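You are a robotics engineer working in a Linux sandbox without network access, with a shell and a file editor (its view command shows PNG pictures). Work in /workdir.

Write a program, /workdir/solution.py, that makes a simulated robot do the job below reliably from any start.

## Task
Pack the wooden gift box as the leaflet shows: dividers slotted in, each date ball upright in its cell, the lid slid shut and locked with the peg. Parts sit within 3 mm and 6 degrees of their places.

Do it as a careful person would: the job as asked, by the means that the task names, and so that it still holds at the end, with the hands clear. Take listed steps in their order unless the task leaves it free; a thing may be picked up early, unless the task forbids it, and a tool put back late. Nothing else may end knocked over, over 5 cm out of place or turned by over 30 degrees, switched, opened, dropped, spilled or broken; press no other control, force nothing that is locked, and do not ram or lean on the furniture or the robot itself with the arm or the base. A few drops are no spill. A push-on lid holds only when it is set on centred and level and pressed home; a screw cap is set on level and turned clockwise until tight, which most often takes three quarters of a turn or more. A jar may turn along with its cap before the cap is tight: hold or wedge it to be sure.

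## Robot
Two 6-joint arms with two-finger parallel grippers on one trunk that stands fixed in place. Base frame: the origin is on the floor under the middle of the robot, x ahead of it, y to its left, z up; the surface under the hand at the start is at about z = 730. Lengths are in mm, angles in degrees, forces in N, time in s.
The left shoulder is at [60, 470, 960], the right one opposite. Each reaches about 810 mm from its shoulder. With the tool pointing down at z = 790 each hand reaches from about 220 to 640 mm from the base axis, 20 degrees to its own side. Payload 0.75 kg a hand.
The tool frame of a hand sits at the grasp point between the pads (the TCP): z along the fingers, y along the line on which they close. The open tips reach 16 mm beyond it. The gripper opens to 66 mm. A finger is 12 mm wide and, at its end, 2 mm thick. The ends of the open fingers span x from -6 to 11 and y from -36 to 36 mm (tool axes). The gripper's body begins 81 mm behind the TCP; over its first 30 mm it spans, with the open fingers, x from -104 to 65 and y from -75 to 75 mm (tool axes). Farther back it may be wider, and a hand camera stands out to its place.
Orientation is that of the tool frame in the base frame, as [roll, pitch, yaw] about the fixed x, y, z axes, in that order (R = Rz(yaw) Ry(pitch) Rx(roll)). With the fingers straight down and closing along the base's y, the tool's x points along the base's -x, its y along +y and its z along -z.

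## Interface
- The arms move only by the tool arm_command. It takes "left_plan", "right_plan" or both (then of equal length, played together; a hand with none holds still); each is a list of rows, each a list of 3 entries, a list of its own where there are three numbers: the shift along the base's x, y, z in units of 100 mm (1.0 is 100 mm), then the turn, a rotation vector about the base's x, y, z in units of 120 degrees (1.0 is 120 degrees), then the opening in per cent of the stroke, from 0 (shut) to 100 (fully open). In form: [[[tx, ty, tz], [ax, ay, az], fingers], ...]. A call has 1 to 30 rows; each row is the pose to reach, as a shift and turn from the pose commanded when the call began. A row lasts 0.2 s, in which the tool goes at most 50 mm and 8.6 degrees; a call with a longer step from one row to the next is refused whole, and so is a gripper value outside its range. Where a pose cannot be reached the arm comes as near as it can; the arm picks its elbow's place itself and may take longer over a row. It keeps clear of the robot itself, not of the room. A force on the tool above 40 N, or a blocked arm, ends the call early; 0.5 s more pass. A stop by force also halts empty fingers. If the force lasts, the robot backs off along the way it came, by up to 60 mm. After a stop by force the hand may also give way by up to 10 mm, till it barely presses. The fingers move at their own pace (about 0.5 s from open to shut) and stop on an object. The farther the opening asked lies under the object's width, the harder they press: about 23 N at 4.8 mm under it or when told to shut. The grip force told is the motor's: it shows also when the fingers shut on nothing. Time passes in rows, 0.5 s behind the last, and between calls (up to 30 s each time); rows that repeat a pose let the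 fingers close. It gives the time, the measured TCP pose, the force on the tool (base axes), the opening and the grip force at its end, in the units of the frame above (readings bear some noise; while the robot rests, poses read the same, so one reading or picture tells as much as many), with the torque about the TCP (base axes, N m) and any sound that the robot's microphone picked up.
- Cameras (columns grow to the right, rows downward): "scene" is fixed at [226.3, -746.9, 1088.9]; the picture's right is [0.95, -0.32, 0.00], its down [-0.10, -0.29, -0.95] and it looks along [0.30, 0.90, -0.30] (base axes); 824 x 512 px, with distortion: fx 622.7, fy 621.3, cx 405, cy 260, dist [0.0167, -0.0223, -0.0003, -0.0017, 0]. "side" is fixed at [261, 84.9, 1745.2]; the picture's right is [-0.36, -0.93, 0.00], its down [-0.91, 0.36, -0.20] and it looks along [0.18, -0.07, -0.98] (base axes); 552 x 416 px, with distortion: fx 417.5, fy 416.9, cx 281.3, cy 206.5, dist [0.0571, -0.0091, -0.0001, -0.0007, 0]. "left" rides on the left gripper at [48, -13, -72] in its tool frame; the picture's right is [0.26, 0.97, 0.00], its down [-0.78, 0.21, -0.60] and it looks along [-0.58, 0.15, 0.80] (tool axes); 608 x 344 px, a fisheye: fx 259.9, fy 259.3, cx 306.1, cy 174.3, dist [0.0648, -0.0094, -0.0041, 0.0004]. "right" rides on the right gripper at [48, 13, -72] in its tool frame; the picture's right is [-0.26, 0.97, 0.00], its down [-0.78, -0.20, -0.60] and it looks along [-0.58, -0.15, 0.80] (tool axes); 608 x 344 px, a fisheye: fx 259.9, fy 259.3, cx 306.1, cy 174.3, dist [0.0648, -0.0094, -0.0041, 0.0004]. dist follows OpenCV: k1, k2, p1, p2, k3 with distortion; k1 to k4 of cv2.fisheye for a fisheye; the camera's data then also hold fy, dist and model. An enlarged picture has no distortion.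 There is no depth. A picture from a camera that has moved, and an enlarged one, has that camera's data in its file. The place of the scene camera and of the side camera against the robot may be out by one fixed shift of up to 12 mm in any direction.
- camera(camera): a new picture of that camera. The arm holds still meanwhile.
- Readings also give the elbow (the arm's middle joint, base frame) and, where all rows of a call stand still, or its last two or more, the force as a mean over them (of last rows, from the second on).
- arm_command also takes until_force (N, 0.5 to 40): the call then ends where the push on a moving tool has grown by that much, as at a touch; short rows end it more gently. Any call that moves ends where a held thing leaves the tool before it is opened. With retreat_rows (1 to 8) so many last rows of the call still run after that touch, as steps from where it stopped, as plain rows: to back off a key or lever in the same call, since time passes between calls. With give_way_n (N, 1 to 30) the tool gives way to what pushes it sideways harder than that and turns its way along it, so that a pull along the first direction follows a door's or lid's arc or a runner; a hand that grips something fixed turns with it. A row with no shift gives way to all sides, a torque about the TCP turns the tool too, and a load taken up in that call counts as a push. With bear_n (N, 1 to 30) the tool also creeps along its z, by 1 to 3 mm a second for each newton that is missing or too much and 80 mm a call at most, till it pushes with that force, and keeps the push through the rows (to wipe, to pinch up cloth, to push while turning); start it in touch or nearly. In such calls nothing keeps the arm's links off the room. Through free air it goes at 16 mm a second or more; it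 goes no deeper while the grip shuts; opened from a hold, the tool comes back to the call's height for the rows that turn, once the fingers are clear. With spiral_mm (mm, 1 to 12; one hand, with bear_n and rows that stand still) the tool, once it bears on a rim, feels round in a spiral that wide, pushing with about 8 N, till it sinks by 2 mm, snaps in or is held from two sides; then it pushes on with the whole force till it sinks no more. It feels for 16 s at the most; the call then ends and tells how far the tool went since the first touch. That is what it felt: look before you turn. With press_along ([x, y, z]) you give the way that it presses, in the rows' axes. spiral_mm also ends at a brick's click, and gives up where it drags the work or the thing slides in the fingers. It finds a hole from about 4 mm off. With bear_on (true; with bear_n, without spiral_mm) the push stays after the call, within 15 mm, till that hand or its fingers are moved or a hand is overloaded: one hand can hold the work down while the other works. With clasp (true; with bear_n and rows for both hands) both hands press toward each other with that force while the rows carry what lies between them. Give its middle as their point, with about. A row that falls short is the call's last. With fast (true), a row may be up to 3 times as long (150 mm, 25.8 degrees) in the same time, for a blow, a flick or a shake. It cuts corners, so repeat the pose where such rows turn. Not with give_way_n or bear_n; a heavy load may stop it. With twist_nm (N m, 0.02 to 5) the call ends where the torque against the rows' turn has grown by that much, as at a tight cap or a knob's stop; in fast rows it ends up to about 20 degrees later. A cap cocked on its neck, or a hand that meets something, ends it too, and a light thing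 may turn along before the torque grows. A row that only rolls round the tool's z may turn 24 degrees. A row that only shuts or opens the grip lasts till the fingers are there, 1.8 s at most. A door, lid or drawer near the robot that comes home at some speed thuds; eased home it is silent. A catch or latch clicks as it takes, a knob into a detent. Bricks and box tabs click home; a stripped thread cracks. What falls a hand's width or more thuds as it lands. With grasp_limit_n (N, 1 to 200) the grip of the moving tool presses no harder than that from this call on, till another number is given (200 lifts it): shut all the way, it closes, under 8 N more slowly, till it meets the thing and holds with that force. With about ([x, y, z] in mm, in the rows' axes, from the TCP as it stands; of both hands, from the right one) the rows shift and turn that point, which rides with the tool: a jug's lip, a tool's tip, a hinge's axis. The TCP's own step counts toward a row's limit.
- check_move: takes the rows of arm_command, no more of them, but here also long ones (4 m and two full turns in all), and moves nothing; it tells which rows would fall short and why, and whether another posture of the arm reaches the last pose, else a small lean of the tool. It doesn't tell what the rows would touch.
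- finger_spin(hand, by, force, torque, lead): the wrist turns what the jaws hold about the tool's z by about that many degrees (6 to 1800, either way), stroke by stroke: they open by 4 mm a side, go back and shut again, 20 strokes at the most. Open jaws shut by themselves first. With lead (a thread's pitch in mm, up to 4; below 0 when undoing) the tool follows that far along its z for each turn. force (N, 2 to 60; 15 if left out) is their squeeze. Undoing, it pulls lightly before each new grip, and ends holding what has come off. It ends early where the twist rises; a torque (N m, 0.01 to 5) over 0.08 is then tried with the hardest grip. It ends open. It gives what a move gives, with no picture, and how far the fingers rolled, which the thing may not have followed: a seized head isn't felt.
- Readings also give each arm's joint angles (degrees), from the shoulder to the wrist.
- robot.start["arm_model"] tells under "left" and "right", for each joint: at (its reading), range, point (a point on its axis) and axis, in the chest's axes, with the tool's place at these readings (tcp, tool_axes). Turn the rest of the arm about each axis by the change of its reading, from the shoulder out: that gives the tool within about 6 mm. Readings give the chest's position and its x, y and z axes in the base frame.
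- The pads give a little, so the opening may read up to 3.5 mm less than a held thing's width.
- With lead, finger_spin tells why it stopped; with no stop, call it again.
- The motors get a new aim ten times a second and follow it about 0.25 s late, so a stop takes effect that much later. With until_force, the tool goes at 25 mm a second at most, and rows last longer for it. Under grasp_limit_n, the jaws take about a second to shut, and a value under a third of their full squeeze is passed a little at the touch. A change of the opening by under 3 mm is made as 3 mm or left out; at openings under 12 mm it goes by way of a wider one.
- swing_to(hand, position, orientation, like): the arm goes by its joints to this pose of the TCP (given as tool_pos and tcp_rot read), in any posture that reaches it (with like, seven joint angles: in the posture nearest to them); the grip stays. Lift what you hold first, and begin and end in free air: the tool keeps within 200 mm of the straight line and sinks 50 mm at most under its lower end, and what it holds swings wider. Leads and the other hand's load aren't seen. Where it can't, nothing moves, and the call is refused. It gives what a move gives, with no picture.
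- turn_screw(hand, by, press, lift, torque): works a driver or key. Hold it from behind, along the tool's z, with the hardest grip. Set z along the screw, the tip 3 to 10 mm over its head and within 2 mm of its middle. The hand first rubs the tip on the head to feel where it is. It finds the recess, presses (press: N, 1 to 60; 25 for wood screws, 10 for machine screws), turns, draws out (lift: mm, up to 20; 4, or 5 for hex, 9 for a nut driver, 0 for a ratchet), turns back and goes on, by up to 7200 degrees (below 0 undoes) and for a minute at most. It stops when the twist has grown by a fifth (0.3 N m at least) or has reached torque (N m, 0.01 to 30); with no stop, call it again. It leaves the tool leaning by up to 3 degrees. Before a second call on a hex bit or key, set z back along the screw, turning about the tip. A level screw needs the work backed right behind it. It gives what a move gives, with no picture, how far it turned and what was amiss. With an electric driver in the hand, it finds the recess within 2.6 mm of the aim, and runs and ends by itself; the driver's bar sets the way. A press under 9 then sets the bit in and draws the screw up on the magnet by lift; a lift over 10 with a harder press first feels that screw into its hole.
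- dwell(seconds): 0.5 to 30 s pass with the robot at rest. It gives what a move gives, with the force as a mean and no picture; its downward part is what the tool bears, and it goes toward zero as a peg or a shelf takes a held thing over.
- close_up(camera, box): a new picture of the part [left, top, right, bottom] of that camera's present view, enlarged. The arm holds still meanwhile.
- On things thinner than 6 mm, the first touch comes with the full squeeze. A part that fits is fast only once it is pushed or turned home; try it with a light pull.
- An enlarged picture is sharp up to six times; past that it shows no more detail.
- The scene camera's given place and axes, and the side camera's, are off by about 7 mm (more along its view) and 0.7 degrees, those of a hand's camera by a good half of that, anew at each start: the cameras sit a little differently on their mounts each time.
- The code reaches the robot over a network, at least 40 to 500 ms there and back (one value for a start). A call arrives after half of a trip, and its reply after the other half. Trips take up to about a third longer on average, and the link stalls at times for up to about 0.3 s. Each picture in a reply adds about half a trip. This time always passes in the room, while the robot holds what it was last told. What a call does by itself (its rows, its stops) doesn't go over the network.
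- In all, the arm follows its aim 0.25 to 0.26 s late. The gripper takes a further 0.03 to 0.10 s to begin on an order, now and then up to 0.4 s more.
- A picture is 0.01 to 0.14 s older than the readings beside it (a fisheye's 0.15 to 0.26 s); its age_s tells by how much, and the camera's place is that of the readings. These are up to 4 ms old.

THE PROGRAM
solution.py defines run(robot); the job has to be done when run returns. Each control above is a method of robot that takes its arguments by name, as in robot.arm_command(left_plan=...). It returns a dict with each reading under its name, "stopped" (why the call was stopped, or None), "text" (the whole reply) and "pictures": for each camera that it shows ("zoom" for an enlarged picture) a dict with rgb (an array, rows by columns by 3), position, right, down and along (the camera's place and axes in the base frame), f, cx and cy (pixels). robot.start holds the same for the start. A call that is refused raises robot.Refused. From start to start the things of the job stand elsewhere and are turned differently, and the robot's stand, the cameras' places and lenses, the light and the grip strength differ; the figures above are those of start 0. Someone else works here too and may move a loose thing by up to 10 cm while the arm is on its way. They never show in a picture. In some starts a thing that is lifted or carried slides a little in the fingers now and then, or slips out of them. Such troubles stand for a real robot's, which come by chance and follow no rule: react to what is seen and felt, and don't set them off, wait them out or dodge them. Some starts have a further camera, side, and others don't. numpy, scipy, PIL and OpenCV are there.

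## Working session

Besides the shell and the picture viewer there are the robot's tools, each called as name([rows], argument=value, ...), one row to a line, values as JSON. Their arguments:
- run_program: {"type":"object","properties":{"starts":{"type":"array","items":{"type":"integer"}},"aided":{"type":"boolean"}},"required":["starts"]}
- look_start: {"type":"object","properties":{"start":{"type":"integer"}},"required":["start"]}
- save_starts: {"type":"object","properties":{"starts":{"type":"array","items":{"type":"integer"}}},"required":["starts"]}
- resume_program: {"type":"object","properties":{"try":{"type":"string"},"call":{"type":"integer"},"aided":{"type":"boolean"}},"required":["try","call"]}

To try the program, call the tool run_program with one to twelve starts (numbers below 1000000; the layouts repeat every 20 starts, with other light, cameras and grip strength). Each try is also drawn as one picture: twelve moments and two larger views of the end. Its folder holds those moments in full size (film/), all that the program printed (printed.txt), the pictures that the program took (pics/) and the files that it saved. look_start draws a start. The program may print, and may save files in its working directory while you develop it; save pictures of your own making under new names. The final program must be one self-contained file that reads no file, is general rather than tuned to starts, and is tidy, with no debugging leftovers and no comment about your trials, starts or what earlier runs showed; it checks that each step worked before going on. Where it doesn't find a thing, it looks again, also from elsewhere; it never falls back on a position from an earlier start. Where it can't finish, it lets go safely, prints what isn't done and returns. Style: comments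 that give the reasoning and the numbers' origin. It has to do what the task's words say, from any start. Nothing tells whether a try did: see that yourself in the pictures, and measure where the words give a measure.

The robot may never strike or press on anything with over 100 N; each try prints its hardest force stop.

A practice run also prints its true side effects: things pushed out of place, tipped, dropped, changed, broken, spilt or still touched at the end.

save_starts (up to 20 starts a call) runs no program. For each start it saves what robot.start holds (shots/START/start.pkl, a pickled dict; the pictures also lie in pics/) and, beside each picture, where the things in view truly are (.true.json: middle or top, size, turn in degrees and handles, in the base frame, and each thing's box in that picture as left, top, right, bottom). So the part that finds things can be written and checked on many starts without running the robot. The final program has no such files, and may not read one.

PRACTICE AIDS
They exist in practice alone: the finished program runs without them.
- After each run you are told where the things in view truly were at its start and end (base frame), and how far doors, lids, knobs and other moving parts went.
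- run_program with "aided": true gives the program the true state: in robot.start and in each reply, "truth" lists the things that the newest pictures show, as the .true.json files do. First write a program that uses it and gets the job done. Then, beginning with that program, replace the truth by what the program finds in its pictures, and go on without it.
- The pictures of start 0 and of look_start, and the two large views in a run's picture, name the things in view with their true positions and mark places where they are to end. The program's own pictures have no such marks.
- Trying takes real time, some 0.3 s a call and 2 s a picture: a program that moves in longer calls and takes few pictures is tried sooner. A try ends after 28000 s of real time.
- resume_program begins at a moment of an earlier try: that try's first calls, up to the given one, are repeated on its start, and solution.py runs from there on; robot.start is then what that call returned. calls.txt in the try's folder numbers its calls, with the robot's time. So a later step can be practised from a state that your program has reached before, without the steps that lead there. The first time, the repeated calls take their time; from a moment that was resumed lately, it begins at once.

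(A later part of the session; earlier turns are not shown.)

```bash
cd /workdir && cat src/a_base.py src/b_view.py src/c_shapes.py
```

```text
import itertools
from functools import partial

import cv2
import numpy as np
from scipy.ndimage import gaussian_filter1d
from scipy.optimize import least_squares
from scipy.spatial.transform import Rotation

inv = np.linalg.inv
norm = np.linalg.norm


class Trouble(Exception):
    """A step can't go on as planned."""


# ---------------------------------------------------------------- poses (4 x 4, mm and degrees)

def shift(x=0.0, y=0.0, z=0.0):
    pose = np.eye(4)
    pose[:3, 3] = x, y, z
    return pose


def turn(x=0.0, y=0.0, z=0.0):
    """The pose that turns by the rotation vector (x, y, z)."""
    pose = np.eye(4)
    pose[:3, :3] = cv2.Rodrigues(np.radians([x, y, z]))[0]
    return pose


def step_pose(six):
    return shift(*six[:3]) @ turn(*six[3:])


def rotvec(pose):
    return Rotation.from_matrix(pose[:3, :3]).as_rotvec(degrees=True)


def gap(goal, now):
    """Shift and turn, in the axes of the frame that both are given in, that take now to goal."""
    return np.r_[goal[:3, 3] - now[:3, 3], rotvec(goal[:3, :3] @ now[:3, :3].T)]


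def moved(pose, six):
    """The inverse of gap: pose shifted, and turned about its own origin, in its parent's axes."""
    new = turn(*six[3:]) @ pose
    new[:3, 3] = pose[:3, 3] + six[:3]
    return new


def line(start, goal, pace, turning):
    """Poses along the straight way to goal, at most pace mm and turning degrees apart."""
    six = gap(goal, start)
    count = int(np.ceil(max(1, norm(six[:3]) / pace, norm(six[3:]) / turning)))
    return [moved(start, six * k / count) for k in range(1, count + 1)]


def put(pose, points):
    return np.asarray(points, float) @ pose[:3, :3].T + pose[:3, 3]


def heading(pose):
    return np.degrees(np.arctan2(pose[1, 0], pose[0, 0]))


def lean(pose):
    return np.degrees(np.arccos(np.clip(pose[2, 2], -1, 1)))


def upright(pose, z=None):
    """The level pose with the same place and heading, at height z if that is given."""
    return shift(pose[0, 3], pose[1, 3], pose[2, 3] if z is None else z) @ turn(z=heading(pose))


def unit(vectors):
    return vectors / np.maximum(norm(vectors, axis=-1, keepdims=True), 1e-9)


# ---------------------------------------------------------------- pictures

class View:
    """A picture with its lens. pose is the camera's place as the robot reads it."""

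    def __init__(self, picture):
        self.rgb = picture["rgb"]
        self.height, self.width = self.rgb.shape[:2]
        self.focal = np.array([picture["f"], picture.get("fy", picture["f"])])
        self.fisheye = picture.get("model") == "fisheye"
        # A fisheye's centre counts from the corner of the first pixel, not from its middle.
        self.centre = np.array([picture["cx"], picture["cy"]]) - 0.5 * self.fisheye
        self.dist = np.asarray(picture.get("dist", np.zeros(5)), float)
        self.pose = shift(*picture["position"])
        axes = np.array([picture["right"], picture["down"], picture["along"]]).T
        self.pose[:3, :3] = Rotation.from_matrix(axes).as_matrix()
        smooth = cv2.GaussianBlur(self.rgb.astype(np.float32), (0, 0), 0.6)
        self.colour = smooth + 8  # the 8 keeps the noise of dark pixels out of the ratios
        # All wood is reddish; the robot and the fisheye's corners are broad, dark and grey.
        smooth = cv2.GaussianBlur(smooth, (0, 0), 1.2)
        grey = (smooth[..., 0] < 1.25 * smooth[..., 2] + 4) & (smooth.max(2) < 90)
        grey = cv2.morphologyEx(grey.astype(np.uint8), cv2.MORPH_OPEN, np.ones((7, 7), np.uint8))
        self.blind = cv2.dilate(grey, np.ones((7, 7), np.uint8))
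        self.hands = []  # (shape, pose) of the fingers that may stand in the way

    def pixels(self, points):
        """Where points, given in the camera's frame, fall in the picture."""
        k = self.dist
        if self.fisheye:
            radius = np.maximum(np.hypot(points[..., 0], points[..., 1]), 1e-9)
            angle = np.arctan2(radius, points[..., 2])
            a2 = np.minimum(angle, 1.5) ** 2
            bent = angle * (1 + a2 * (k[0] + a2 * (k[1] + a2 * (k[2] + a2 * k[3]))))
            return points[..., :2] * (bent / radius)[..., None] * self.focal + self.centre
        x, y = np.moveaxis(points[..., :2] / np.maximum(points[..., 2:], 1e-3), -1, 0)
        r2 = np.minimum(x * x + y * y, 2.0)
        gain = 1 + r2 * (k[0] + r2 * k[1])
        flat = np.stack([x * gain + 2 * k[2] * x * y + k[3] * (r2 + 2 * x * x),
                         y * gain + 2 * k[3] * x * y + k[2] * (r2 + 2 * y * y)], -1)
        return flat * self.focal + self.centre

    def rays(self, pixels):
        """Unit rays in the camera's frame through the pixels."""
        pixels = np.asarray(pixels, float)
        flat = (pixels - self.centre) / self.focal
        for _ in range(8):
            if self.fisheye:
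                angle = norm(flat, axis=-1, keepdims=True)
                rays = np.concatenate([flat * np.sinc(angle / np.pi), np.cos(angle)], -1)
            else:
                rays = unit(np.concatenate([flat, np.ones_like(flat[..., :1])], -1))
            flat = flat + (pixels - self.pixels(rays)) / self.focal
        return rays

    def sample(self, image, pixels):
        """Bilinear look-up at an (n, m, 2) array of pixels."""
        return cv2.remap(image, pixels.astype(np.float32), None, cv2.INTER_LINEAR,
                         borderMode=cv2.BORDER_REPLICATE)

    def usable(self, pixels):
        """Which pixels lie in the picture and not on the robot."""
        col, row = np.moveaxis(np.rint(np.clip(pixels, -9, 1e4)).astype(int), -1, 0)
        inside = (col > 1) & (row > 1) & (col < self.width - 2) & (row < self.height - 2)
        return inside & (self.blind[row * inside, col * inside] == 0)

    def map(self, z, middle, half, step=1.0):
        """The picture laid on the level plane at z: colours, usable cells, and the cells' places."""
        ticks = np.arange(-half, half + 0.1, step)
        places = np.stack(np.meshgrid(middle[0] + ticks, middle[1] + ticks, [z], indexing="ij"), -1)[:, :, 0]
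        pixels = self.pixels(put(inv(self.pose), places))
        return self.sample(self.colour, pixels), self.usable(pixels), places

    def on_plane(self, pixels, z):
        """Where the rays through the pixels meet the level plane at z."""
        rays = self.rays(pixels) @ self.pose[:3, :3].T
        return self.pose[:3, 3] + rays * (z - self.pose[2, 3]) / np.minimum(rays[..., 2:], -1e-3)

    def fit(self, shape, prior, doubt, others=(), enough=0.75):
        """The pose of a shape near prior; doubt: the prior's standard errors in its own axes."""
        back = inv(self.pose)
        others = [(other, back @ place) for other, place in list(others) + self.hands]
        fit = fit_shape(self, shape, back @ prior, doubt, others, enough)
        fit.pose = self.pose @ fit.pose
        return fit

    def locate(self, shape, guess, doubt, others=(), wider=3.0):
        """The pose of a thing that should be near guess. A poor fit is tried again more widely."""
        fit = self.fit(shape, guess, doubt, others)
        if fit.share < shape.least + 0.22:
            wide = self.fit(shape, guess, np.multiply(wider, doubt), others)
            if wide.share > fit.share + 0.1 and wide.count > fit.count:
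                fit = wide
        if not shape.shown_by(fit):
            raise Trouble(f"the {shape.name} isn't seen where it should be")
        return fit.pose


# Rough colours of the materials; only their ratios count. ANY stands for a look that isn't known.
# PALE is birch that faces up inside the box, where it gets more light than the sides do.
WALNUT, BIRCH, PALE, FELT, TABLE, GOLD, BRASS, COCONUT, PISTACHIO, COCOA, ANY = range(11)
COLOURS = np.log(np.array([(92, 48, 32), (150, 114, 74), (225, 175, 118), (160, 122, 45), (165, 112, 72),
                           (190, 145, 55), (125, 82, 20), (185, 167, 150), (100, 108, 48),
                           (60, 34, 24), (1, 1, 1)]) + 8.0)
# Shading moves all three channels alike by about 0.2; grain and tint move each by about 0.06.
SCATTER = inv(0.2 ** 2 * np.ones((3, 3)) + 0.06 ** 2 * np.eye(3))


class Shape:
    """A thing as blocks (x range, y range, z range, material) in its own frame, before a ground.

    It counts as seen where the share least of its expected edge points is found, and fewest of them.
    """

    def __init__(self, name, blocks, ground=TABLE, spacing=3.0, least=0.5, fewest=30):
        self.name, self.least, self.fewest = name, least, fewest
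        spans = np.sort(np.array([block[:3] for block in blocks], float), axis=2)
        self.low, self.high = spans[..., 0], spans[..., 1]
        self.material = np.array([block[3] for block in blocks] + [ground])
        points, along = [], []
        for span, material in zip(spans, self.material):
            for axis in range(3 if material != ANY else 0):
                count = int(np.ceil(np.ptp(span[axis]) / spacing))
                ticks = span[axis, 0] + np.ptp(span[axis]) * (np.arange(count) + 0.5) / count
                ranges = [ticks if other == axis else span[other] for other in range(3)]
                points += list(itertools.product(*ranges))
                along += [np.eye(3)[axis]] * (4 * count)
        self.points, self.along = np.array(points), np.array(along)

    def shown_by(self, fit):
        return fit.share >= self.least and fit.count >= self.fewest

    def cast(self, eye, rays):
        """The material that each ray from eye meets first, and how far off (own frame)."""
        rays = np.where(np.abs(rays) < 1e-9, 1e-9, rays).astype(np.float32)
        enter, leave = 0.0, np.inf
        for axis in range(3):
            a = (self.low[:, axis] - eye[axis]).astype(np.float32) / rays[:, axis, None]
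            b = (self.high[:, axis] - eye[axis]).astype(np.float32) / rays[:, axis, None]
            enter, leave = np.maximum(enter, np.minimum(a, b)), np.minimum(leave, np.maximum(a, b))
        reach = np.c_[np.where(enter < leave, enter, np.inf), np.full(len(rays), 1e5)]
        return self.material[reach.argmin(1)], reach.min(1)

    def edges(self, view, pose, others=()):
        """Points of the edges that part two materials in the view.

        Gives the points, their pixels, the normals there and the colour step along each normal.
        others holds (shape, pose) of things around; all poses are in the camera's frame.
        """
        keep = view.usable(view.pixels(put(pose, self.points)))
        points, along = self.points[keep], self.along[keep]
        eye = inv(pose)[:3, 3]
        rays, distance = unit(points - eye), norm(points - eye, axis=1)
        across = unit(np.cross(rays, along))
        # Rays just beside an edge, and 1.5 pixels off, tell what is seen on its two sides.
        beside = np.vstack([unit(rays + across * k / view.focal[0]) for k in (0.3, -0.3, 1.5, -1.5)])
        material, reach = self.cast(eye, beside)
        for shape, place in others:
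            link = inv(place) @ pose
            theirs, their_reach = shape.cast(inv(place)[:3, 3], beside @ link[:3, :3].T)
            material = np.where(their_reach < reach, theirs, material)
            reach = np.minimum(reach, their_reach)
        plus, minus, far_plus, far_minus = material.reshape(4, -1)
        keep = (plus != minus) & (plus == far_plus) & (minus == far_minus)
        keep &= (plus != ANY) & (minus != ANY) & (reach.reshape(4, -1)[:2].min(0) > distance - 2)
        keep &= np.abs((rays * along).sum(1)) < 0.97
        points, along, across = points[keep], along[keep], across[keep]
        pixels = view.pixels(put(pose, points))
        normals = unit(view.pixels(put(pose, points + 0.1 * along)) - pixels)[:, ::-1] * (1, -1)
        aside = view.pixels(put(pose, points + 0.1 * across)) - pixels
        normals *= np.sign((normals * aside).sum(1))[:, None]
        return points, pixels, normals, COLOURS[plus[keep]] - COLOURS[minus[keep]]


class Round(Shape):
    """A turned thing of one material: convex parts, each given as (height, radius) circles."""

    def __init__(self, name, parts, material, ground=BIRCH, least=0.5):
        blocks = [((-r, r), (-r, r), (part[0][0], part[-1][0]), ANY)
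                  for part in parts for r in [max(radius for _, radius in part)]]
        super().__init__(name, blocks, ground, least=least, fewest=9)
        self.own, self.ground = material, ground
        angles = np.radians(np.arange(0, 360, 4))
        self.parts = [np.array([(r * np.cos(a), r * np.sin(a), z) for z, r in part for a in angles])
                      for part in parts]

    def edges(self, view, pose, others=()):
        """As for blocks, but the edges are the outline, which changes with the view."""
        rims, outlines = [], []
        for part in self.parts:
            flat = put(pose, part)
            flat = flat[:, :2] / np.maximum(flat[:, 2:], 1)
            corners = part[cv2.convexHull(flat.astype(np.float32), returnPoints=False)[:, 0]]
            corners = np.vstack([corners, corners[:1]])
            outline = view.pixels(put(pose, corners))
            run = np.r_[0, np.cumsum(norm(np.diff(outline, axis=0), axis=1))]
            ticks = np.linspace(0, run[-1], 70, endpoint=False)
            rims.append(np.array([np.interp(ticks, run, c) for c in corners.T]).T)
            outlines.append(outline.astype(np.float32))
        points = np.vstack(rims)
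        pixels = view.pixels(put(pose, points)).reshape(len(rims), -1, 2)
        normals = unit(np.roll(pixels, -1, 1) - np.roll(pixels, 1, 1))[..., ::-1] * (1, -1)
        pixels, normals = pixels.reshape(-1, 2), normals.reshape(-1, 2)
        beyond = pixels + 1.5 * normals
        keep = view.usable(pixels)
        for outline in outlines:
            keep &= np.array([cv2.pointPolygonTest(outline, tuple(p), False) < 0 for p in beyond.tolist()])
        behind, reach = np.full(len(points), self.ground), np.full(len(points), 1e5)
        for shape, place in others:
            theirs, their_reach = shape.cast(inv(place)[:3, 3], view.rays(beyond) @ place[:3, :3])
            behind, reach = np.where(their_reach < reach, theirs, behind), np.minimum(reach, their_reach)
        keep &= (behind != ANY) & (reach > norm(put(pose, points), axis=1) - 2)
        return points[keep], pixels[keep], normals[keep], COLOURS[behind[keep]] - COLOURS[self.own]


def edge_profiles(view, pixels, normals, steps, reach):
    """How well the colour step at each half pixel along each normal matches the expected one."""
    ticks = np.arange(-2 * reach - 2, 2 * reach + 3) / 2
    lines = pixels[:, None] + normals[:, None] * ticks[:, None]
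    tangents = (normals[:, ::-1] * (1, -1))[:, None]
    colour = sum(view.sample(view.colour, lines + k * tangents) for k in (-1.2, 0, 1.2)) / 3
    # Ratios are the same under any exposure or tint. A logarithm would draw a blurred edge toward
    # its dark side, so the short profiles that place an edge are divided by their mean instead.
    colour = colour / colour.mean(1, keepdims=True) if reach < 5 else np.log(colour)
    weights = steps @ SCATTER
    level = np.einsum("nmc,nc->nm", colour, weights / (weights * steps).sum(1, keepdims=True))
    return (level[:, 4:] - level[:, :-4]) * view.usable(lines[:, 2:-2])


def pixel_slopes(view, pose, points, pixels, normals):
    """Pixels that each edge point moves along its normal for a mm or degree of the pose."""
    return np.array([((view.pixels(put(pose @ step_pose(0.01 * e), points)) - pixels)
                      * normals).sum(1) / 0.01 for e in np.eye(6)]).T


class Fit:
    """A fitted pose; share: the part of the expected edges found; spread: its standard errors."""

    def __init__(self, pose, share=0.0, count=0, spread=np.full(6, np.inf)):
        self.pose, self.share, self.count, self.spread = pose, share, count, spread


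def better(*fits):
    """The fit that finds the most edges while missing the fewest."""
    return max(fits, key=lambda fit: fit.count * fit.share)


def search_pose(view, shape, pose, doubt, others, rng):
    """Cross-entropy search for the pose that lays the most edges on matching colour steps."""
    points, pixels, normals, steps = shape.edges(view, pose, others)
    if len(points) < 12:
        return pose
    pick = rng.permutation(len(points))[:400]
    points, pixels, normals, steps = points[pick], pixels[pick], normals[pick], steps[pick]
    slopes = pixel_slopes(view, pose, points, pixels, normals)
    reach = int(np.clip(3 * np.median(norm(slopes * doubt, axis=1)), 5, 70))
    match = np.tanh(2.5 * np.maximum(edge_profiles(view, pixels, normals, steps, reach) - 0.08, 0))
    match[:, [0, -1]] = 0
    mean, root = np.zeros(6), np.diag(doubt)
    for _ in range(14):
        blur = np.clip(0.35 * np.median(norm(slopes @ root, axis=1)), 0.5, 8)
        soft = gaussian_filter1d(match, 2 * blur, axis=1, mode="constant") * np.sqrt(blur)
        tries = mean + rng.standard_normal((700, 6)) @ root.T
        index = np.clip(np.rint(2 * (tries @ slopes.T + reach)).astype(int), 0, 4 * reach)
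        score = soft[np.arange(len(points)), index].mean(1) - 0.002 * ((tries / doubt) ** 2).sum(1)
        best = tries[np.argsort(-score)[:45]]
        spread = 0.75 * np.cov(best.T) + 0.25 * root @ root.T
        mean, root = best.mean(0), np.linalg.cholesky(spread + 1e-12 * np.eye(6))
    return pose @ step_pose(mean)


def edge_offsets(view, pixels, normals, steps, reach):
    """Sub-pixel offset of the matching step near each edge point, and whether there is one."""
    match = edge_profiles(view, pixels, normals, steps, reach)
    ticks = np.arange(-2 * reach, 2 * reach + 1) / 2
    peak = (match * np.exp(-(ticks / reach) ** 2))[:, 1:-1].argmax(1) + 1
    rows = np.arange(len(match))
    for _ in range(2):
        peak = np.clip(peak + np.sign(match[rows, peak + 1] - match[rows, peak]).clip(0)
                       - np.sign(match[rows, peak - 1] - match[rows, peak]).clip(0),
                       1, len(ticks) - 2).astype(int)
    left, top, right = (match[rows, peak + k] for k in (-1, 0, 1))
    fine = 0.25 * (left - right) / np.minimum(left - 2 * top + right, -1e-6)
    return ticks[peak] + np.clip(fine, -0.5, 0.5), (top > 0.14) & (top >= np.maximum(left, right))


def polish_pose(view, shape, pose, prior, doubt, others):
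    """Robust least squares on the sub-pixel edges, held loosely to the prior pose."""
    for reach in (4, 3, 2):
        points, pixels, normals, steps = shape.edges(view, pose, others)
        if len(points) < 12:
            return Fit(pose)
        offsets, found = edge_offsets(view, pixels, normals, steps, reach)
        slopes = pixel_slopes(view, pose, points, pixels, normals)
        link = inv(pose) @ prior
        back, six = np.r_[link[:3, 3], rotvec(link)], np.zeros(6)
        for _ in range(6):
            # Neighbouring edge points err alike, so each counts as if it were good to 1 pixel.
            weights = found / (1 + ((offsets - slopes @ six) / (0.25 * reach)) ** 2)
            normal = slopes.T @ (slopes * weights[:, None]) + np.diag(doubt ** -2.0)
            six = np.linalg.solve(normal, slopes.T @ (weights * offsets) + back / doubt ** 2)
        pose = pose @ step_pose(six)
    good = found & (np.abs(offsets - slopes @ six) < 1.0)
    return Fit(pose, good.mean(), int(good.sum()), np.sqrt(np.diag(inv(normal))))


def fit_shape(view, shape, prior, doubt, others=(), enough=0.7):
    """Search, then polish, with new random tries until enough of the edges are found."""
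    doubt = np.array(doubt, float)
    best = Fit(prior)
    for seed in range(4):
        rng = np.random.default_rng(seed)
        pose = search_pose(view, shape, prior, doubt, others, rng)
        pose = search_pose(view, shape, pose, 0.35 * doubt, others, rng)
        best = better(best, polish_pose(view, shape, pose, prior, doubt, others))
        if best.share >= enough:
            break
    return best


# ---------------------------------------------------------------- the things

# The box's frame lies on the table under the middle of the inside: x toward the far wall, y toward
# the low wall that the lid comes in over. Sizes are measured in hand camera pictures.
INSIDE_X, INSIDE_Y = 82.0, 91.0
FLOOR_Z, LINER_Z, SILL_Z, RIM_Z = 6.0, 30.0, 46.0, 55.0
SLOT_X, SLOT_Y = 26.5, 29.5


def box_blocks():
    """The empty box as it looks: its rounded edges show about 0.7 mm lower than the faces lie."""
    x, y, liner, slot = 81.7, 90.8, 3.6, 1.9
    blocks = [((-91, 91), (-99.9, 105.1), (0, 5), WALNUT),
              ((liner - x, x - liner), (liner - y, y - liner), (5, 5.9), FELT),
              ((-91, 91), (-99.9, -y), (0, 54.2), WALNUT),
              ((-91, 91), (y, 105.1), (0, 45.3), WALNUT)]
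    for s in (-1, 1):
        blocks += [((s * x, s * 91), (-99.9, 89.5), (0, 54.2), WALNUT),
                   ((s * 86, s * 91), (89.5, 105.1), (0, 49.2), WALNUT)]
        for span in ((-x, -SLOT_X - slot), (slot - SLOT_X, SLOT_X - slot), (SLOT_X + slot, x)):
            blocks.append((span, (s * (y - liner), s * y), (5.9, 29.3), BIRCH))
        for span in ((-y, -SLOT_Y - slot), (slot - SLOT_Y, SLOT_Y - slot), (SLOT_Y + slot, y)):
            blocks.append(((s * (x - liner), s * x), span, (5.9, 29.3), BIRCH))
    return blocks


def pale_tops(blocks):
    """Pale skins for the tops of liners and dividers: the clearest lines in a packed box."""
    return [(xs, ys, (min(max(zs), 29.6), min(max(zs), 29.6) + 0.05), PALE) for xs, ys, zs, material in blocks
            if material == BIRCH and max(zs) > LINER_Z - 1]


class FingerOutline:
    """The three straight edges of each finger's outline as its own camera sees them (tool frame).

    The numbers come from fitting these edges in pictures at several openings.
    """

    def __init__(self, opening):
        lines = [((9.1, 1.3, 16), (15.2, 15.3, -15), 24), ((9.1, 0.1, 16), (-0.8, 0.1, 16), 10),
                 ((-0.8, 0.1, 16), (-7.8, 2.0, -4), 24)]
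        points, along, inside = [], [], []
        for side, (start, end, count) in itertools.product((-1, 1), lines):
            start, end, middle = (np.array([start, end, (4, 3, 0)]) + (0, opening / 2, 0)) * (1, side, 1)
            points += list(start + np.outer(np.linspace(0.1, 0.92, count), end - start))
            along += [unit(end - start)] * count
            inside += [middle] * count
        self.points, self.along, self.inside = np.array(points), np.array(along), np.array(inside)

    def edges(self, view, pose, others=()):
        pixels = view.pixels(put(pose, self.points))
        ahead = view.pixels(put(pose, self.points + 0.1 * self.along))
        normals = unit(ahead - pixels)[:, ::-1] * (1, -1)
        outward = pixels - view.pixels(put(pose, self.inside))
        normals *= np.sign((normals * outward).sum(1))[:, None]
        step = COLOURS[TABLE] - np.log([53.0, 53.0, 54.0])  # wood against the fingers' grey
        return self.points, pixels, normals, np.tile(step, (len(pixels), 1))


def hand_shape(opening):
    """The fingers as stacks of blocks, 1 mm larger than their outline: what they may hide."""
    sections = [(10.3 + 0.2 * back, 2.3 + 0.45 * back, (14 - back, 18 - back)) for back in range(1, 32, 4)]
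    sections += [(15.5, 24, (-30, -15)), (22, 24, (-81, -30))]
    return Shape("hand", [((max(0.35 * zs[0] - 7.6, -25), front),
                           (side * (opening / 2 - 0.7), side * (opening / 2 + thick)), zs, ANY)
                          for side in (-1, 1) for front, thick, zs in sections])


# A divider's frame lies in the middle of its lower edge, x along it.
DIVIDER_HEIGHT = 24.0


def divider_blocks(long):
    """A 3 mm board with two 4 mm notches: from the top in a long one, from below in a short one."""
    half, notch, solid = (90.5, SLOT_Y, (0, 12)) if long else (81.5, SLOT_X, (12, 24))
    spans = (-half, -notch - 2), (2 - notch, notch - 2), (notch + 2, half)
    return ([(span, (-1.5, 1.5), (0, 24), BIRCH) for span in spans]
            + [((x - 2, x + 2), (-1.5, 1.5), solid, BIRCH) for x in (-notch, notch)])


def divider_shape(long):
    return Shape("long divider" if long else "short divider", divider_blocks(long), WALNUT, spacing=1.5)


# A ball's frame lies under the middle of its paper cup, a peg's at its tip.
BALL_MIDDLE, BALL_RADIUS, CUP_RIM = 17.0, 15.9, 14.5
PEG_NECK, PEG_TOP = 26.0, 40.0


NAMES = {COCONUT: "coconut ball", PISTACHIO: "pistachio ball", COCOA: "cocoa ball"}


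class Ball(Round):
    """A date ball in its paper cup."""

    def __init__(self, flavour):
        dome = [(BALL_MIDDLE + BALL_RADIUS * np.sin(a), BALL_RADIUS * np.cos(a))
                for a in np.radians(np.arange(-30, 90, 6))]
        super().__init__(NAMES[flavour], [[(0, 11.5), (CUP_RIM, 17.2)], dome], flavour, least=0.33)

    def cast(self, eye, rays):
        """It hides what a sphere of 18.5 mm round its middle would."""
        middle = np.array([0, 0, 15.5]) - eye
        nearest = rays @ middle
        inside = 18.5 ** 2 - middle @ middle + nearest ** 2
        hit = (inside > 0) & (nearest > 0)
        return np.where(hit, ANY, self.ground), np.where(hit, nearest - np.sqrt(np.abs(inside)), 1e5)


def peg_shape(sunk):
    """The brass peg, standing that deep in a hole."""
    head = [(PEG_NECK, 4), (PEG_NECK + 2, 7), (PEG_TOP - 2, 7), (PEG_TOP, 5)]
    return Round("peg", [head, [(sunk, 2.4), (PEG_NECK, 2.4)]][:1 + (sunk < PEG_NECK)], BRASS)


# The lid's frame is the box's, when the lid is shut.
PANE_TOP, BAR_TOP, BAR_Y, NOSE_Y = 49.0, 60.0, 98.0, -94.0
HOLE = shift(-53.3, BAR_Y, BAR_TOP)


BAR = (-81, 81), (91, 105), (SILL_Z, BAR_TOP)


def gold_line(width):
    """The line round the lid's window in twelve blocks; width(middle, across) gives each its width."""
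    blocks = []
    for side, part in itertools.product((-1, 1), (-1, 0, 1)):
        for middle, across, length in (((76 * side, 50 * part, PANE_TOP), np.array([1, 0, 0]), 50),
                                       ((47 * part, 80.5 * side, PANE_TOP), np.array([0, 1, 0]), 47)):
            size = width(middle, across) * across + length * across[[1, 0, 2]] + (0, 0, 0.05)
            blocks.append((*zip(middle - size / 2, middle + size / 2), GOLD))
    return blocks


class Lid(Shape):
    """The lid is clear and shows by its gold line. Its handle, a walnut bar, only hides things."""

    def __init__(self):
        super().__init__("lid", [(*BAR, ANY)], WALNUT, least=0.45, fewest=18)

    def edges(self, view, pose, others=()):
        def width(middle, across):
            """The line is 2.4 mm wide; the picture's blur, of about 4 pixels, adds in quadrature."""
            here, aside, ahead = view.pixels(put(pose, [middle, middle + across, middle + across[[1, 0, 2]]]))
            pixels_per_mm = abs(np.linalg.det([unit(ahead - here), aside - here]))
            return np.hypot(2.4, 4 / max(pixels_per_mm, 0.5))

        return Shape(self.name, [(*BAR, ANY)] + gold_line(width), WALNUT).edges(view, pose, others)


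LID = Lid()
```

```bash
cd /workdir && cat src/d_arm.py src/e_find.py
```

```text
# ---------------------------------------------------------------- the arms

DOWN = turn(y=180)  # the tool with its fingers straight down, closing along y
STROKE = 66.0
JOINTS = [0, 1, 3, 4, 5, 6]  # the third of the seven readings belongs to no joint


def aim(x, y, z, yaw=0.0, tilt=0.0, roll=0.0):
    """A tool pose: the camera looks along yaw, and tilt swings the fingertips that way."""
    return shift(x, y, z) @ turn(z=yaw) @ turn(y=-tilt) @ turn(x=roll) @ DOWN


class Chain:
    """An arm's kinematics, from the model that the robot gives."""

    def __init__(self, start, side):
        model = start["arm_model"][side]
        chest = shift(*start["chest position"])
        self.rest = np.array(model["at"])[JOINTS]
        self.range = np.array(model["range"])[JOINTS]
        self.points = put(chest, model["point"])[JOINTS]
        self.axes = unit(np.array(model["axis"])[JOINTS])
        self.tool = chest @ shift(*model["tcp"])
        self.tool[:3, :3] = Rotation.from_matrix(np.array(model["tool_axes"]).T).as_matrix()

    def forward(self, angles):
        """The tool's pose and its Jacobian (mm and degrees for each degree of a joint)."""
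        pose, axes, points = np.eye(4), [], []
        for axis, point, angle in zip(self.axes, self.points, angles - self.rest):
            axes.append(pose[:3, :3] @ axis)
            points.append(put(pose, point))
            pose = pose @ shift(*point) @ turn(*(axis * angle)) @ shift(*-point)
        pose = pose @ self.tool
        return pose, np.c_[np.radians(np.cross(axes, pose[:3, 3] - np.array(points))), axes].T

    def inverse(self, goal, angles):
        """Joint angles for the pose, from a guess; None where the arm is too short."""
        angles = np.array(angles, float)
        for _ in range(40):
            pose, jacobian = self.forward(angles)
            error = gap(goal, pose)
            if np.abs(error).max() < 1e-3:
                return angles
            change = np.linalg.solve(jacobian.T @ jacobian + 1e-4 * np.eye(6), jacobian.T @ error)
            angles += change * min(1, 12 / np.abs(change).max())
        return None


class Arm:
    """One arm, steered joint by joint.

    Two faults of the joints are made up for. Their readings are off by some degrees: offset, found
    from pictures of the box. And each stops short of its command by a lag that depends on the way
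    it came: bias and play, learnt from every free move.
    """

    def __init__(self, robot, side):
        self.robot, self.side = robot, side
        self.sign = 1 if side == "left" else -1
        self.chain = Chain(robot.start, side)
        self.offset = np.zeros(6)
        self.play = np.array([0.11, 0.8, 0.35, 0.2, 0.15, 0.15])  # half the dead band, degrees
        self.bias = np.array([0, -1.1, -0.45, 0, 0, 0])  # its middle: shoulder and elbow sag
        self.asked = STROKE  # the opening that goes with every row
        self.load = self.held = self.source = None  # what it holds, its pose in the hand, whence
        self.read(robot.start)
        self.command = self.pose
        self.whole = View(robot.start["pictures"][side])
        self.eye = inv(self.pose) @ self.whole.pose

    @property
    def pose(self):
        return self.chain.forward(self.angles + self.offset)[0]

    def read(self, reply):
        self.reply = reply
        told = shift(*reply[self.side + "_tool_pos"])
        told[:3, :3] = Rotation.from_euler("xyz", reply[self.side + "_tcp_rot"], degrees=True).as_matrix()
        # The pose is told more finely than the joint angles are.
        coarse = np.array(reply[self.side + "_joint angles"])[JOINTS]
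        fine = self.chain.inverse(told, coarse)
        self.angles = coarse if fine is None else fine
        self.opening = reply[self.side + "_opening"]

    def solve(self, goal, guess=None):
        """Joint readings that put the tool at goal; None if that leaves no room for the lag."""
        guess = self.angles if guess is None else guess
        angles = self.chain.inverse(goal, guess + self.offset)
        if angles is None:
            return None
        angles = angles - self.offset
        low, high = self.chain.range.T
        # A nearly straight elbow (under 15 degrees) answers small moves with large swings.
        return angles if (angles > low + 3).all() and (angles < high - 2).all() and angles[2] > 15 else None

    def reaches(self, goal):
        """Whether the arm gets there with 12 mm to spare, both farther out and nearer in."""
        spare = 12 * unit(goal[:3, 3] - self.chain.points[1])
        # The wrist, 200 mm behind the tool, never gets 600 mm from the shoulder: a quick first test.
        if norm(put(goal, (0, 0, -200)) - self.chain.points[1]) > 600:
            return False
        # A nearly straight wrist (under 15 degrees) has to spin the forearm for small moves.
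        postures = (self.solve(shift(*by) @ goal) for by in (spare, -spare))
        return all(angles is not None and angles[4] > 15 for angles in postures)

    def swing(self, goal):
        """Go to a pose given outright; after that the commanded pose is known exactly."""
        reply = self.robot.swing_to(
            hand=self.side, position=goal[:3, 3].tolist(), like=self.reply[self.side + "_joint angles"],
            orientation=Rotation.from_matrix(goal[:3, :3]).as_euler("xyz", degrees=True).tolist())
        self.command = goal
        self.read(reply)

    def send(self, poses, **options):
        """Command the poses, one a row; steps near a row's limit (50 mm, 8.6 degrees) are split."""
        poses = [part for step in zip([self.command] + poses, poses) for part in line(*step, 45, 8)]
        for first in range(0, len(poses), 30):
            batch = poses[first:first + 30]
            gaps = [gap(pose, self.command) for pose in batch]
            rows = [[(g[:3] / 100).tolist(), (g[3:] / 120).tolist(), 100 * self.asked / STROKE]
                    for g in gaps]
            self.read(self.robot.arm_command(**{self.side + "_plan": rows}, **options))
            self.command = batch[-1]
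            why = self.reply["stopped"]
            if why:
                if "left the tool" in why:
                    self.load = None
                # Good enough to get clear by; the next swing makes the command known again.
                self.command = self.chain.forward(self.angles + self.bias)[0]
                raise Trouble(f"the {self.side} arm was stopped: {why}")

    def follow(self, path, free=True):
        """Run through rows of joint angles, each joint's command led by its lag."""
        rows, lead, last = [], np.zeros(6), self.angles
        for angles in path:
            # Moves under a quarter of an encoder step (0.09 degrees) aren't worth setting off.
            moving = np.abs(angles - last) > 0.02
            lead = np.where(moving, np.sign(angles - last), lead)
            last = np.where(moving, angles, last)
            rows.append(angles + self.bias + lead * self.play)
        # Once the arm has caught up, the command goes back to mid-band, where it doesn't creep.
        before, pulled = self.angles, rows[-1]
        rows += [pulled, pulled, path[-1] + self.bias]
        self.send([self.chain.forward(row)[0] for row in rows])
        if free:
            # A joint that ran shows its lag; one that stuck only shows that its lag is larger.
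            miss = pulled - self.angles - self.bias - lead * self.play
            ran = lead * (self.angles - before) > 0.1
            miss = np.clip(miss * (ran | (miss * lead > 0)) * np.abs(lead), -0.6, 0.6)
            self.bias += 0.45 * miss
            self.play = np.clip(self.play + 0.15 * miss * lead, 0.08, 1.5)

    def move(self, *goals, pace=30.0, free=True):
        """Go along straight lines through the goals, pace mm or 5 degrees a row at most."""
        path = [self.angles]
        for start, goal in zip((self.pose,) + goals, goals):
            for pose in line(start, goal, pace, 5):
                path.append(self.solve(pose, path[-1]))
                if path[-1] is None:
                    raise Trouble(f"the {self.side} arm doesn't reach {goal[:3, 3].round()}")
        self.follow(path[1:], free)

    def settle(self, goal, within=0.5, height=1.0, tries=5):
        """Trim the pose till it is that near to goal, sideways and in height.

        Shoulder and elbow move in jerks of about 1 mm. While the height is right they stay put
        and the wrist trims the place, at the cost of a few tenths of a degree of lean.
        """
        for _ in range(tries):
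            pose, jacobian = self.chain.forward(self.angles + self.offset)
            error = gap(goal, pose)
            if norm(error[:2]) < within and abs(error[2]) < height and abs(error[5]) < 0.5 * within:
                return
            weights = np.array([1, 1, 0.3, 0.5, 0.5, 2])
            joints = [0, 3, 4, 5]
            trim = np.zeros(6)
            trim[joints] = np.linalg.lstsq(jacobian[:, joints] * weights[:, None], error * weights, None)[0]
            left = error - jacobian @ trim
            if abs(left[2]) < height and norm(left[3:]) < 0.8 and norm(trim) < 3:
                self.follow([self.angles + trim])
            else:
                self.move(goal)

    def grip(self, opening, **options):
        self.asked = opening
        self.send([self.command] * 3, **options)

    def release(self, opening):
        self.load = None
        self.grip(opening)

    def carry(self, *goals, **options):
        """Move so that the load, not the tool, goes through the goals."""
        self.move(*(goal @ inv(self.held) for goal in goals), **options)

    def rise(self, by):
        self.move(shift(z=by) @ self.pose, pace=15)

    def look(self, at=None, size=344):
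        """A picture from the hand camera, or size pixels square of it round a point, enlarged."""
        camera = self.pose @ self.eye
        if at is None:
            view = View(self.robot.camera(camera=self.side)["pictures"][self.side])
        else:
            corner = np.clip(self.whole.pixels(put(inv(camera), at)) - size / 2, 0,
                             (self.whole.width - size, self.whole.height - size)).astype(int)
            part = corner.tolist() + (corner + size).tolist()
            view = View(self.robot.close_up(camera=self.side, box=part)["pictures"]["zoom"])
        view.pose = camera
        view.hands = [(hand_shape(self.opening), self.pose)]
        return view

    def calibrate_eye(self):
        """Find the camera's true place on the hand from the outline of the open fingers."""
        view = self.look(put(self.pose, (0, 0, 12)), 240)  # the part that holds both tips
        view.blind[:] = 0
        fit = view.fit(FingerOutline(self.opening), self.pose, [3, 3, 4, 0.3, 0.3, 0.3])
        if fit.share > 0.65:
            self.eye = inv(fit.pose) @ view.pose
        return fit.share > 0.65


def calibrate_joints(arms, sightings, place):
    """Set the joint offsets under which all sightings show one thing standing level on the table.

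    A sighting holds the arm, its joint readings, and the fitted pose in the tool's frame with its
    standard errors. place is a guess of the thing's pose; the better one is returned.
    """
    def misfit(values):
        thing = place @ shift(*values[:2]) @ turn(z=values[2])
        offsets = values[3:].reshape(-1, 6)
        # The offsets are known to turn the tool by some degrees yet shift it only by some mm.
        rows = [(offsets / [1.5, 1, 1, 4, 4, 4]).ravel()]
        for arm, angles, seen, spread in sightings:
            tool = arm.chain.forward(angles + offsets[arms.index(arm)])[0]
            rows.append(gap(tool @ seen, thing) / (spread + [0.7, 0.7, 0.7, 0.2, 0.2, 0.2]))
            rows.append(gap(tool, arm.chain.forward(angles)[0])[:3] / 30)
        return np.concatenate(rows)

    first = np.concatenate([np.zeros(3)] + [arm.offset for arm in arms])
    values = least_squares(misfit, first, loss="soft_l1", ftol=1e-3).x
    for arm, offset in zip(arms, values[3:].reshape(-1, 6)):
        arm.offset = offset
    return place @ shift(*values[:2]) @ turn(z=values[2])


# ---------------------------------------------------------------- finding things

TABLE_Z = 730.0
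TRAY_Z = 740.0  # top of the tray and of the board


def find_box(view, shape, shut=False):
    """Look for the box anywhere in a view: by its felt, the one broad yellow patch, or by its lid."""
    if shut:
        return view.fit(shape, find_lid(view, (470, 30), [TABLE_Z + PANE_TOP]).pose, [2, 2, 2, 0.5, 0.5, 1])
    colour, usable, places = view.map(TABLE_Z + 15, (470, 30), 260, 2.0)
    red, green, blue = np.moveaxis(np.log(colour), -1, 0)
    yellow = 2 * green - red - blue
    # Felt lies about 0.6 above any of the woods in this measure, whatever the camera's tint.
    felt = usable & (yellow > np.median(yellow[usable]) + 0.3)
    felt = cv2.morphologyEx(felt.astype(np.uint8), cv2.MORPH_OPEN, np.ones((3, 3), np.uint8))
    felt = cv2.morphologyEx(felt, cv2.MORPH_CLOSE, np.ones((13, 13), np.uint8))
    # The felt is about 150 by 170 mm; what a finger hides counts neither for nor against a place.
    score = cv2.blur(np.where(felt, 1.0, -1.0 * usable), (85, 75), borderType=cv2.BORDER_CONSTANT)
    x, y, _ = places[score >= score.max() - 0.02].mean(0)
    best = Fit(np.eye(4))
    for aside, angle in itertools.product((0, -20, 20), (0, -12, 12, -24, 24)):
        guess = shift(x, y + aside, TABLE_Z) @ turn(z=angle)
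        best = better(best, view.fit(shape, guess, [12, 12, 10, 3.5, 3.5, 5]))
        if best.share > 0.78 and best.count > 250:
            break
    return best


def read_top_edge(view, pose):
    """From a pale line along pose's x: where its middle is, whether it is long, and whether gold."""
    ticks = np.arange(-140.0, 141)
    lines = np.stack(np.meshgrid(ticks, [0, -12, 12], [DIVIDER_HEIGHT - 0.5]), -1)[:, :, 0]
    pixels = view.pixels(put(inv(view.pose) @ pose, lines))
    top, one, other = np.log(view.sample(view.colour, pixels))
    # Birch is about 1 above walnut in the logarithm of green.
    pale = (np.clip(top - np.minimum(one, other), 0, 0.7)[:, 1] - 0.35) * view.usable(pixels[0])
    off = np.abs(ticks[95:-95, None] - ticks)
    scores = np.array([(off < 81.5) @ pale, ((off < 90.5) & (abs(off - SLOT_Y) > 2)) @ pale])
    long, index = np.unravel_index(scores.argmax(), scores.shape)
    # The lid's gold line is as long and as wide, but 0.7 of its contrast is yellow; of birch's, 0.3.
    red, green, blue = np.median((top - (one + other) / 2)[off[index] < 75], axis=0)
    return ticks[95 + index], bool(long), 2 * green - red - blue > 0.5 * green


def fit_divider(view, guess):
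    """(fit, whether it is a long one) of a divider that stands along guess's x, or None."""
    guess = view.fit(divider_shape(False), guess, [0.1, 3, 1, 1, 0.3, 1.5]).pose
    along, long, gold = read_top_edge(view, guess)
    fit = view.fit(divider_shape(long), guess @ shift(along), [2, 1, 2, 1, 0.5, 0.5], enough=0.85)
    return (fit, long) if fit.share > 0.65 and fit.count > 80 and not gold else None


def find_dividers(view, middle):
    """What fit_divider gives for the dividers that stand near middle."""
    colour, usable, places = view.map(TRAY_Z + DIVIDER_HEIGHT - 3, middle, 170)
    green = cv2.GaussianBlur(np.log(colour[..., 1]), (0, 0), 1.0)
    size = len(green)
    scores = []
    for angle in range(-30, 31, 2):
        # Turned so that a divider runs along a row, it is a pale ridge about 160 mm long.
        spin = cv2.getRotationMatrix2D((size // 2, size // 2), -angle, 1)
        turned = cv2.warpAffine(green, spin, (size, size))
        valid = cv2.warpAffine(usable.astype(np.float32), spin, (size, size))
        ridge = turned - np.maximum(np.roll(turned, 10, 0), np.roll(turned, -10, 0))
        score = cv2.blur(np.clip(ridge, -0.1, 0.4) * valid, (171, 1))
        scores.append(cv2.warpAffine(score, spin, (size, size), flags=cv2.WARP_INVERSE_MAP))
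    scores = np.array(scores)
    found = []
    while len(found) < 4 and scores.max() > 0.12:
        index, row, col = np.unravel_index(scores.argmax(), scores.shape)
        guess = shift(*places[row, col, :2], TRAY_Z) @ turn(z=90 + 2 * index - 30)
        found += filter(None, [fit_divider(view, guess)])
        local = np.abs(put(inv(guess), places))
        scores[:, (local[..., 0] < 170) & (local[..., 1] < 14)] = 0
    return found


def find_round(view, shape, height, radius, middle, half, others=()):
    """Fits of the round things of one kind that stand near middle, the best first.

    On the level plane through them they show as spots that differ from all their sides alike.
    """
    colour, usable, places = view.map(TRAY_Z + height, middle, half, 1.5)
    colour = cv2.GaussianBlur(np.log(colour), (0, 0), radius / 6)
    step = COLOURS[shape.own] - COLOURS[BIRCH]
    misfits = []
    for angle in np.radians(np.arange(0, 360, 30)):
        by = np.rint(1.1 * radius * np.array([np.cos(angle), np.sin(angle)])).astype(int)
        error = colour - np.roll(colour, by, (0, 1)) - step
        misfits.append(np.minimum((error @ SCATTER * error).sum(2) / (step @ SCATTER @ step), 1))
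    misfit = cv2.GaussianBlur(np.where(usable, np.mean(misfits, 0), 1), (0, 0), radius / 5)
    fits = []
    for _ in range(5):
        row, col = np.unravel_index(misfit.argmin(), misfit.shape)
        if misfit[row, col] > 0.6:
            break
        guess = shift(*places[row, col, :2], TRAY_Z)
        fit = view.fit(shape, guess, [4, 4, 1, 0.1, 0.1, 0.1], others, enough=0.6)
        if fit.share > 0.6 and fit.count > 20:
            fits.append(fit)
        misfit[norm(places - places[row, col], axis=2) < 2 * radius] = 1
    return fits


def find_lid(view, middle, heights):
    """Look for the lid near middle, from its gold line: a thin, bright, yellow rectangle."""
    best = Fit(np.eye(4))
    for height in heights:
        colour, usable, places = view.map(height, middle, 240, 1.5)
        red, green, blue = np.moveaxis(np.log(colour), -1, 0)
        line = cv2.morphologyEx(2 * green - blue, cv2.MORPH_TOPHAT, np.ones((7, 7), np.uint8))
        line = cv2.GaussianBlur(np.clip(line * usable, 0, 1), (0, 0), 1.5)
        tries = []
        for angle in range(-42, 43, 3):
            corners = put(turn(z=angle), [(-76, -81, 0), (76, -81, 0), (76, 81, 0), (-76, 81, 0)])
            frame = cv2.polylines(np.zeros((161, 161), np.float32),
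                                  [np.rint(80 + corners[:, 1::-1] / 1.5).astype(np.int32)], True, 1)
            score = cv2.filter2D(line, -1, frame, borderType=cv2.BORDER_CONSTANT)
            x, y, _ = places[np.unravel_index(score.argmax(), score.shape)]
            tries.append((score.max(), x, y, angle))
        _, x, y, angle = max(tries)
        guess = shift(x, y, height) @ turn(z=angle)
        for tip in (0, -5, -10):
            fit = view.fit(LID, guess @ turn(x=tip) @ shift(z=-PANE_TOP), [5, 5, 4, 2, 2, 2])
            best = better(best, fit)
            if best.share > 0.8 and best.count > 400:
                return best
    return best
```

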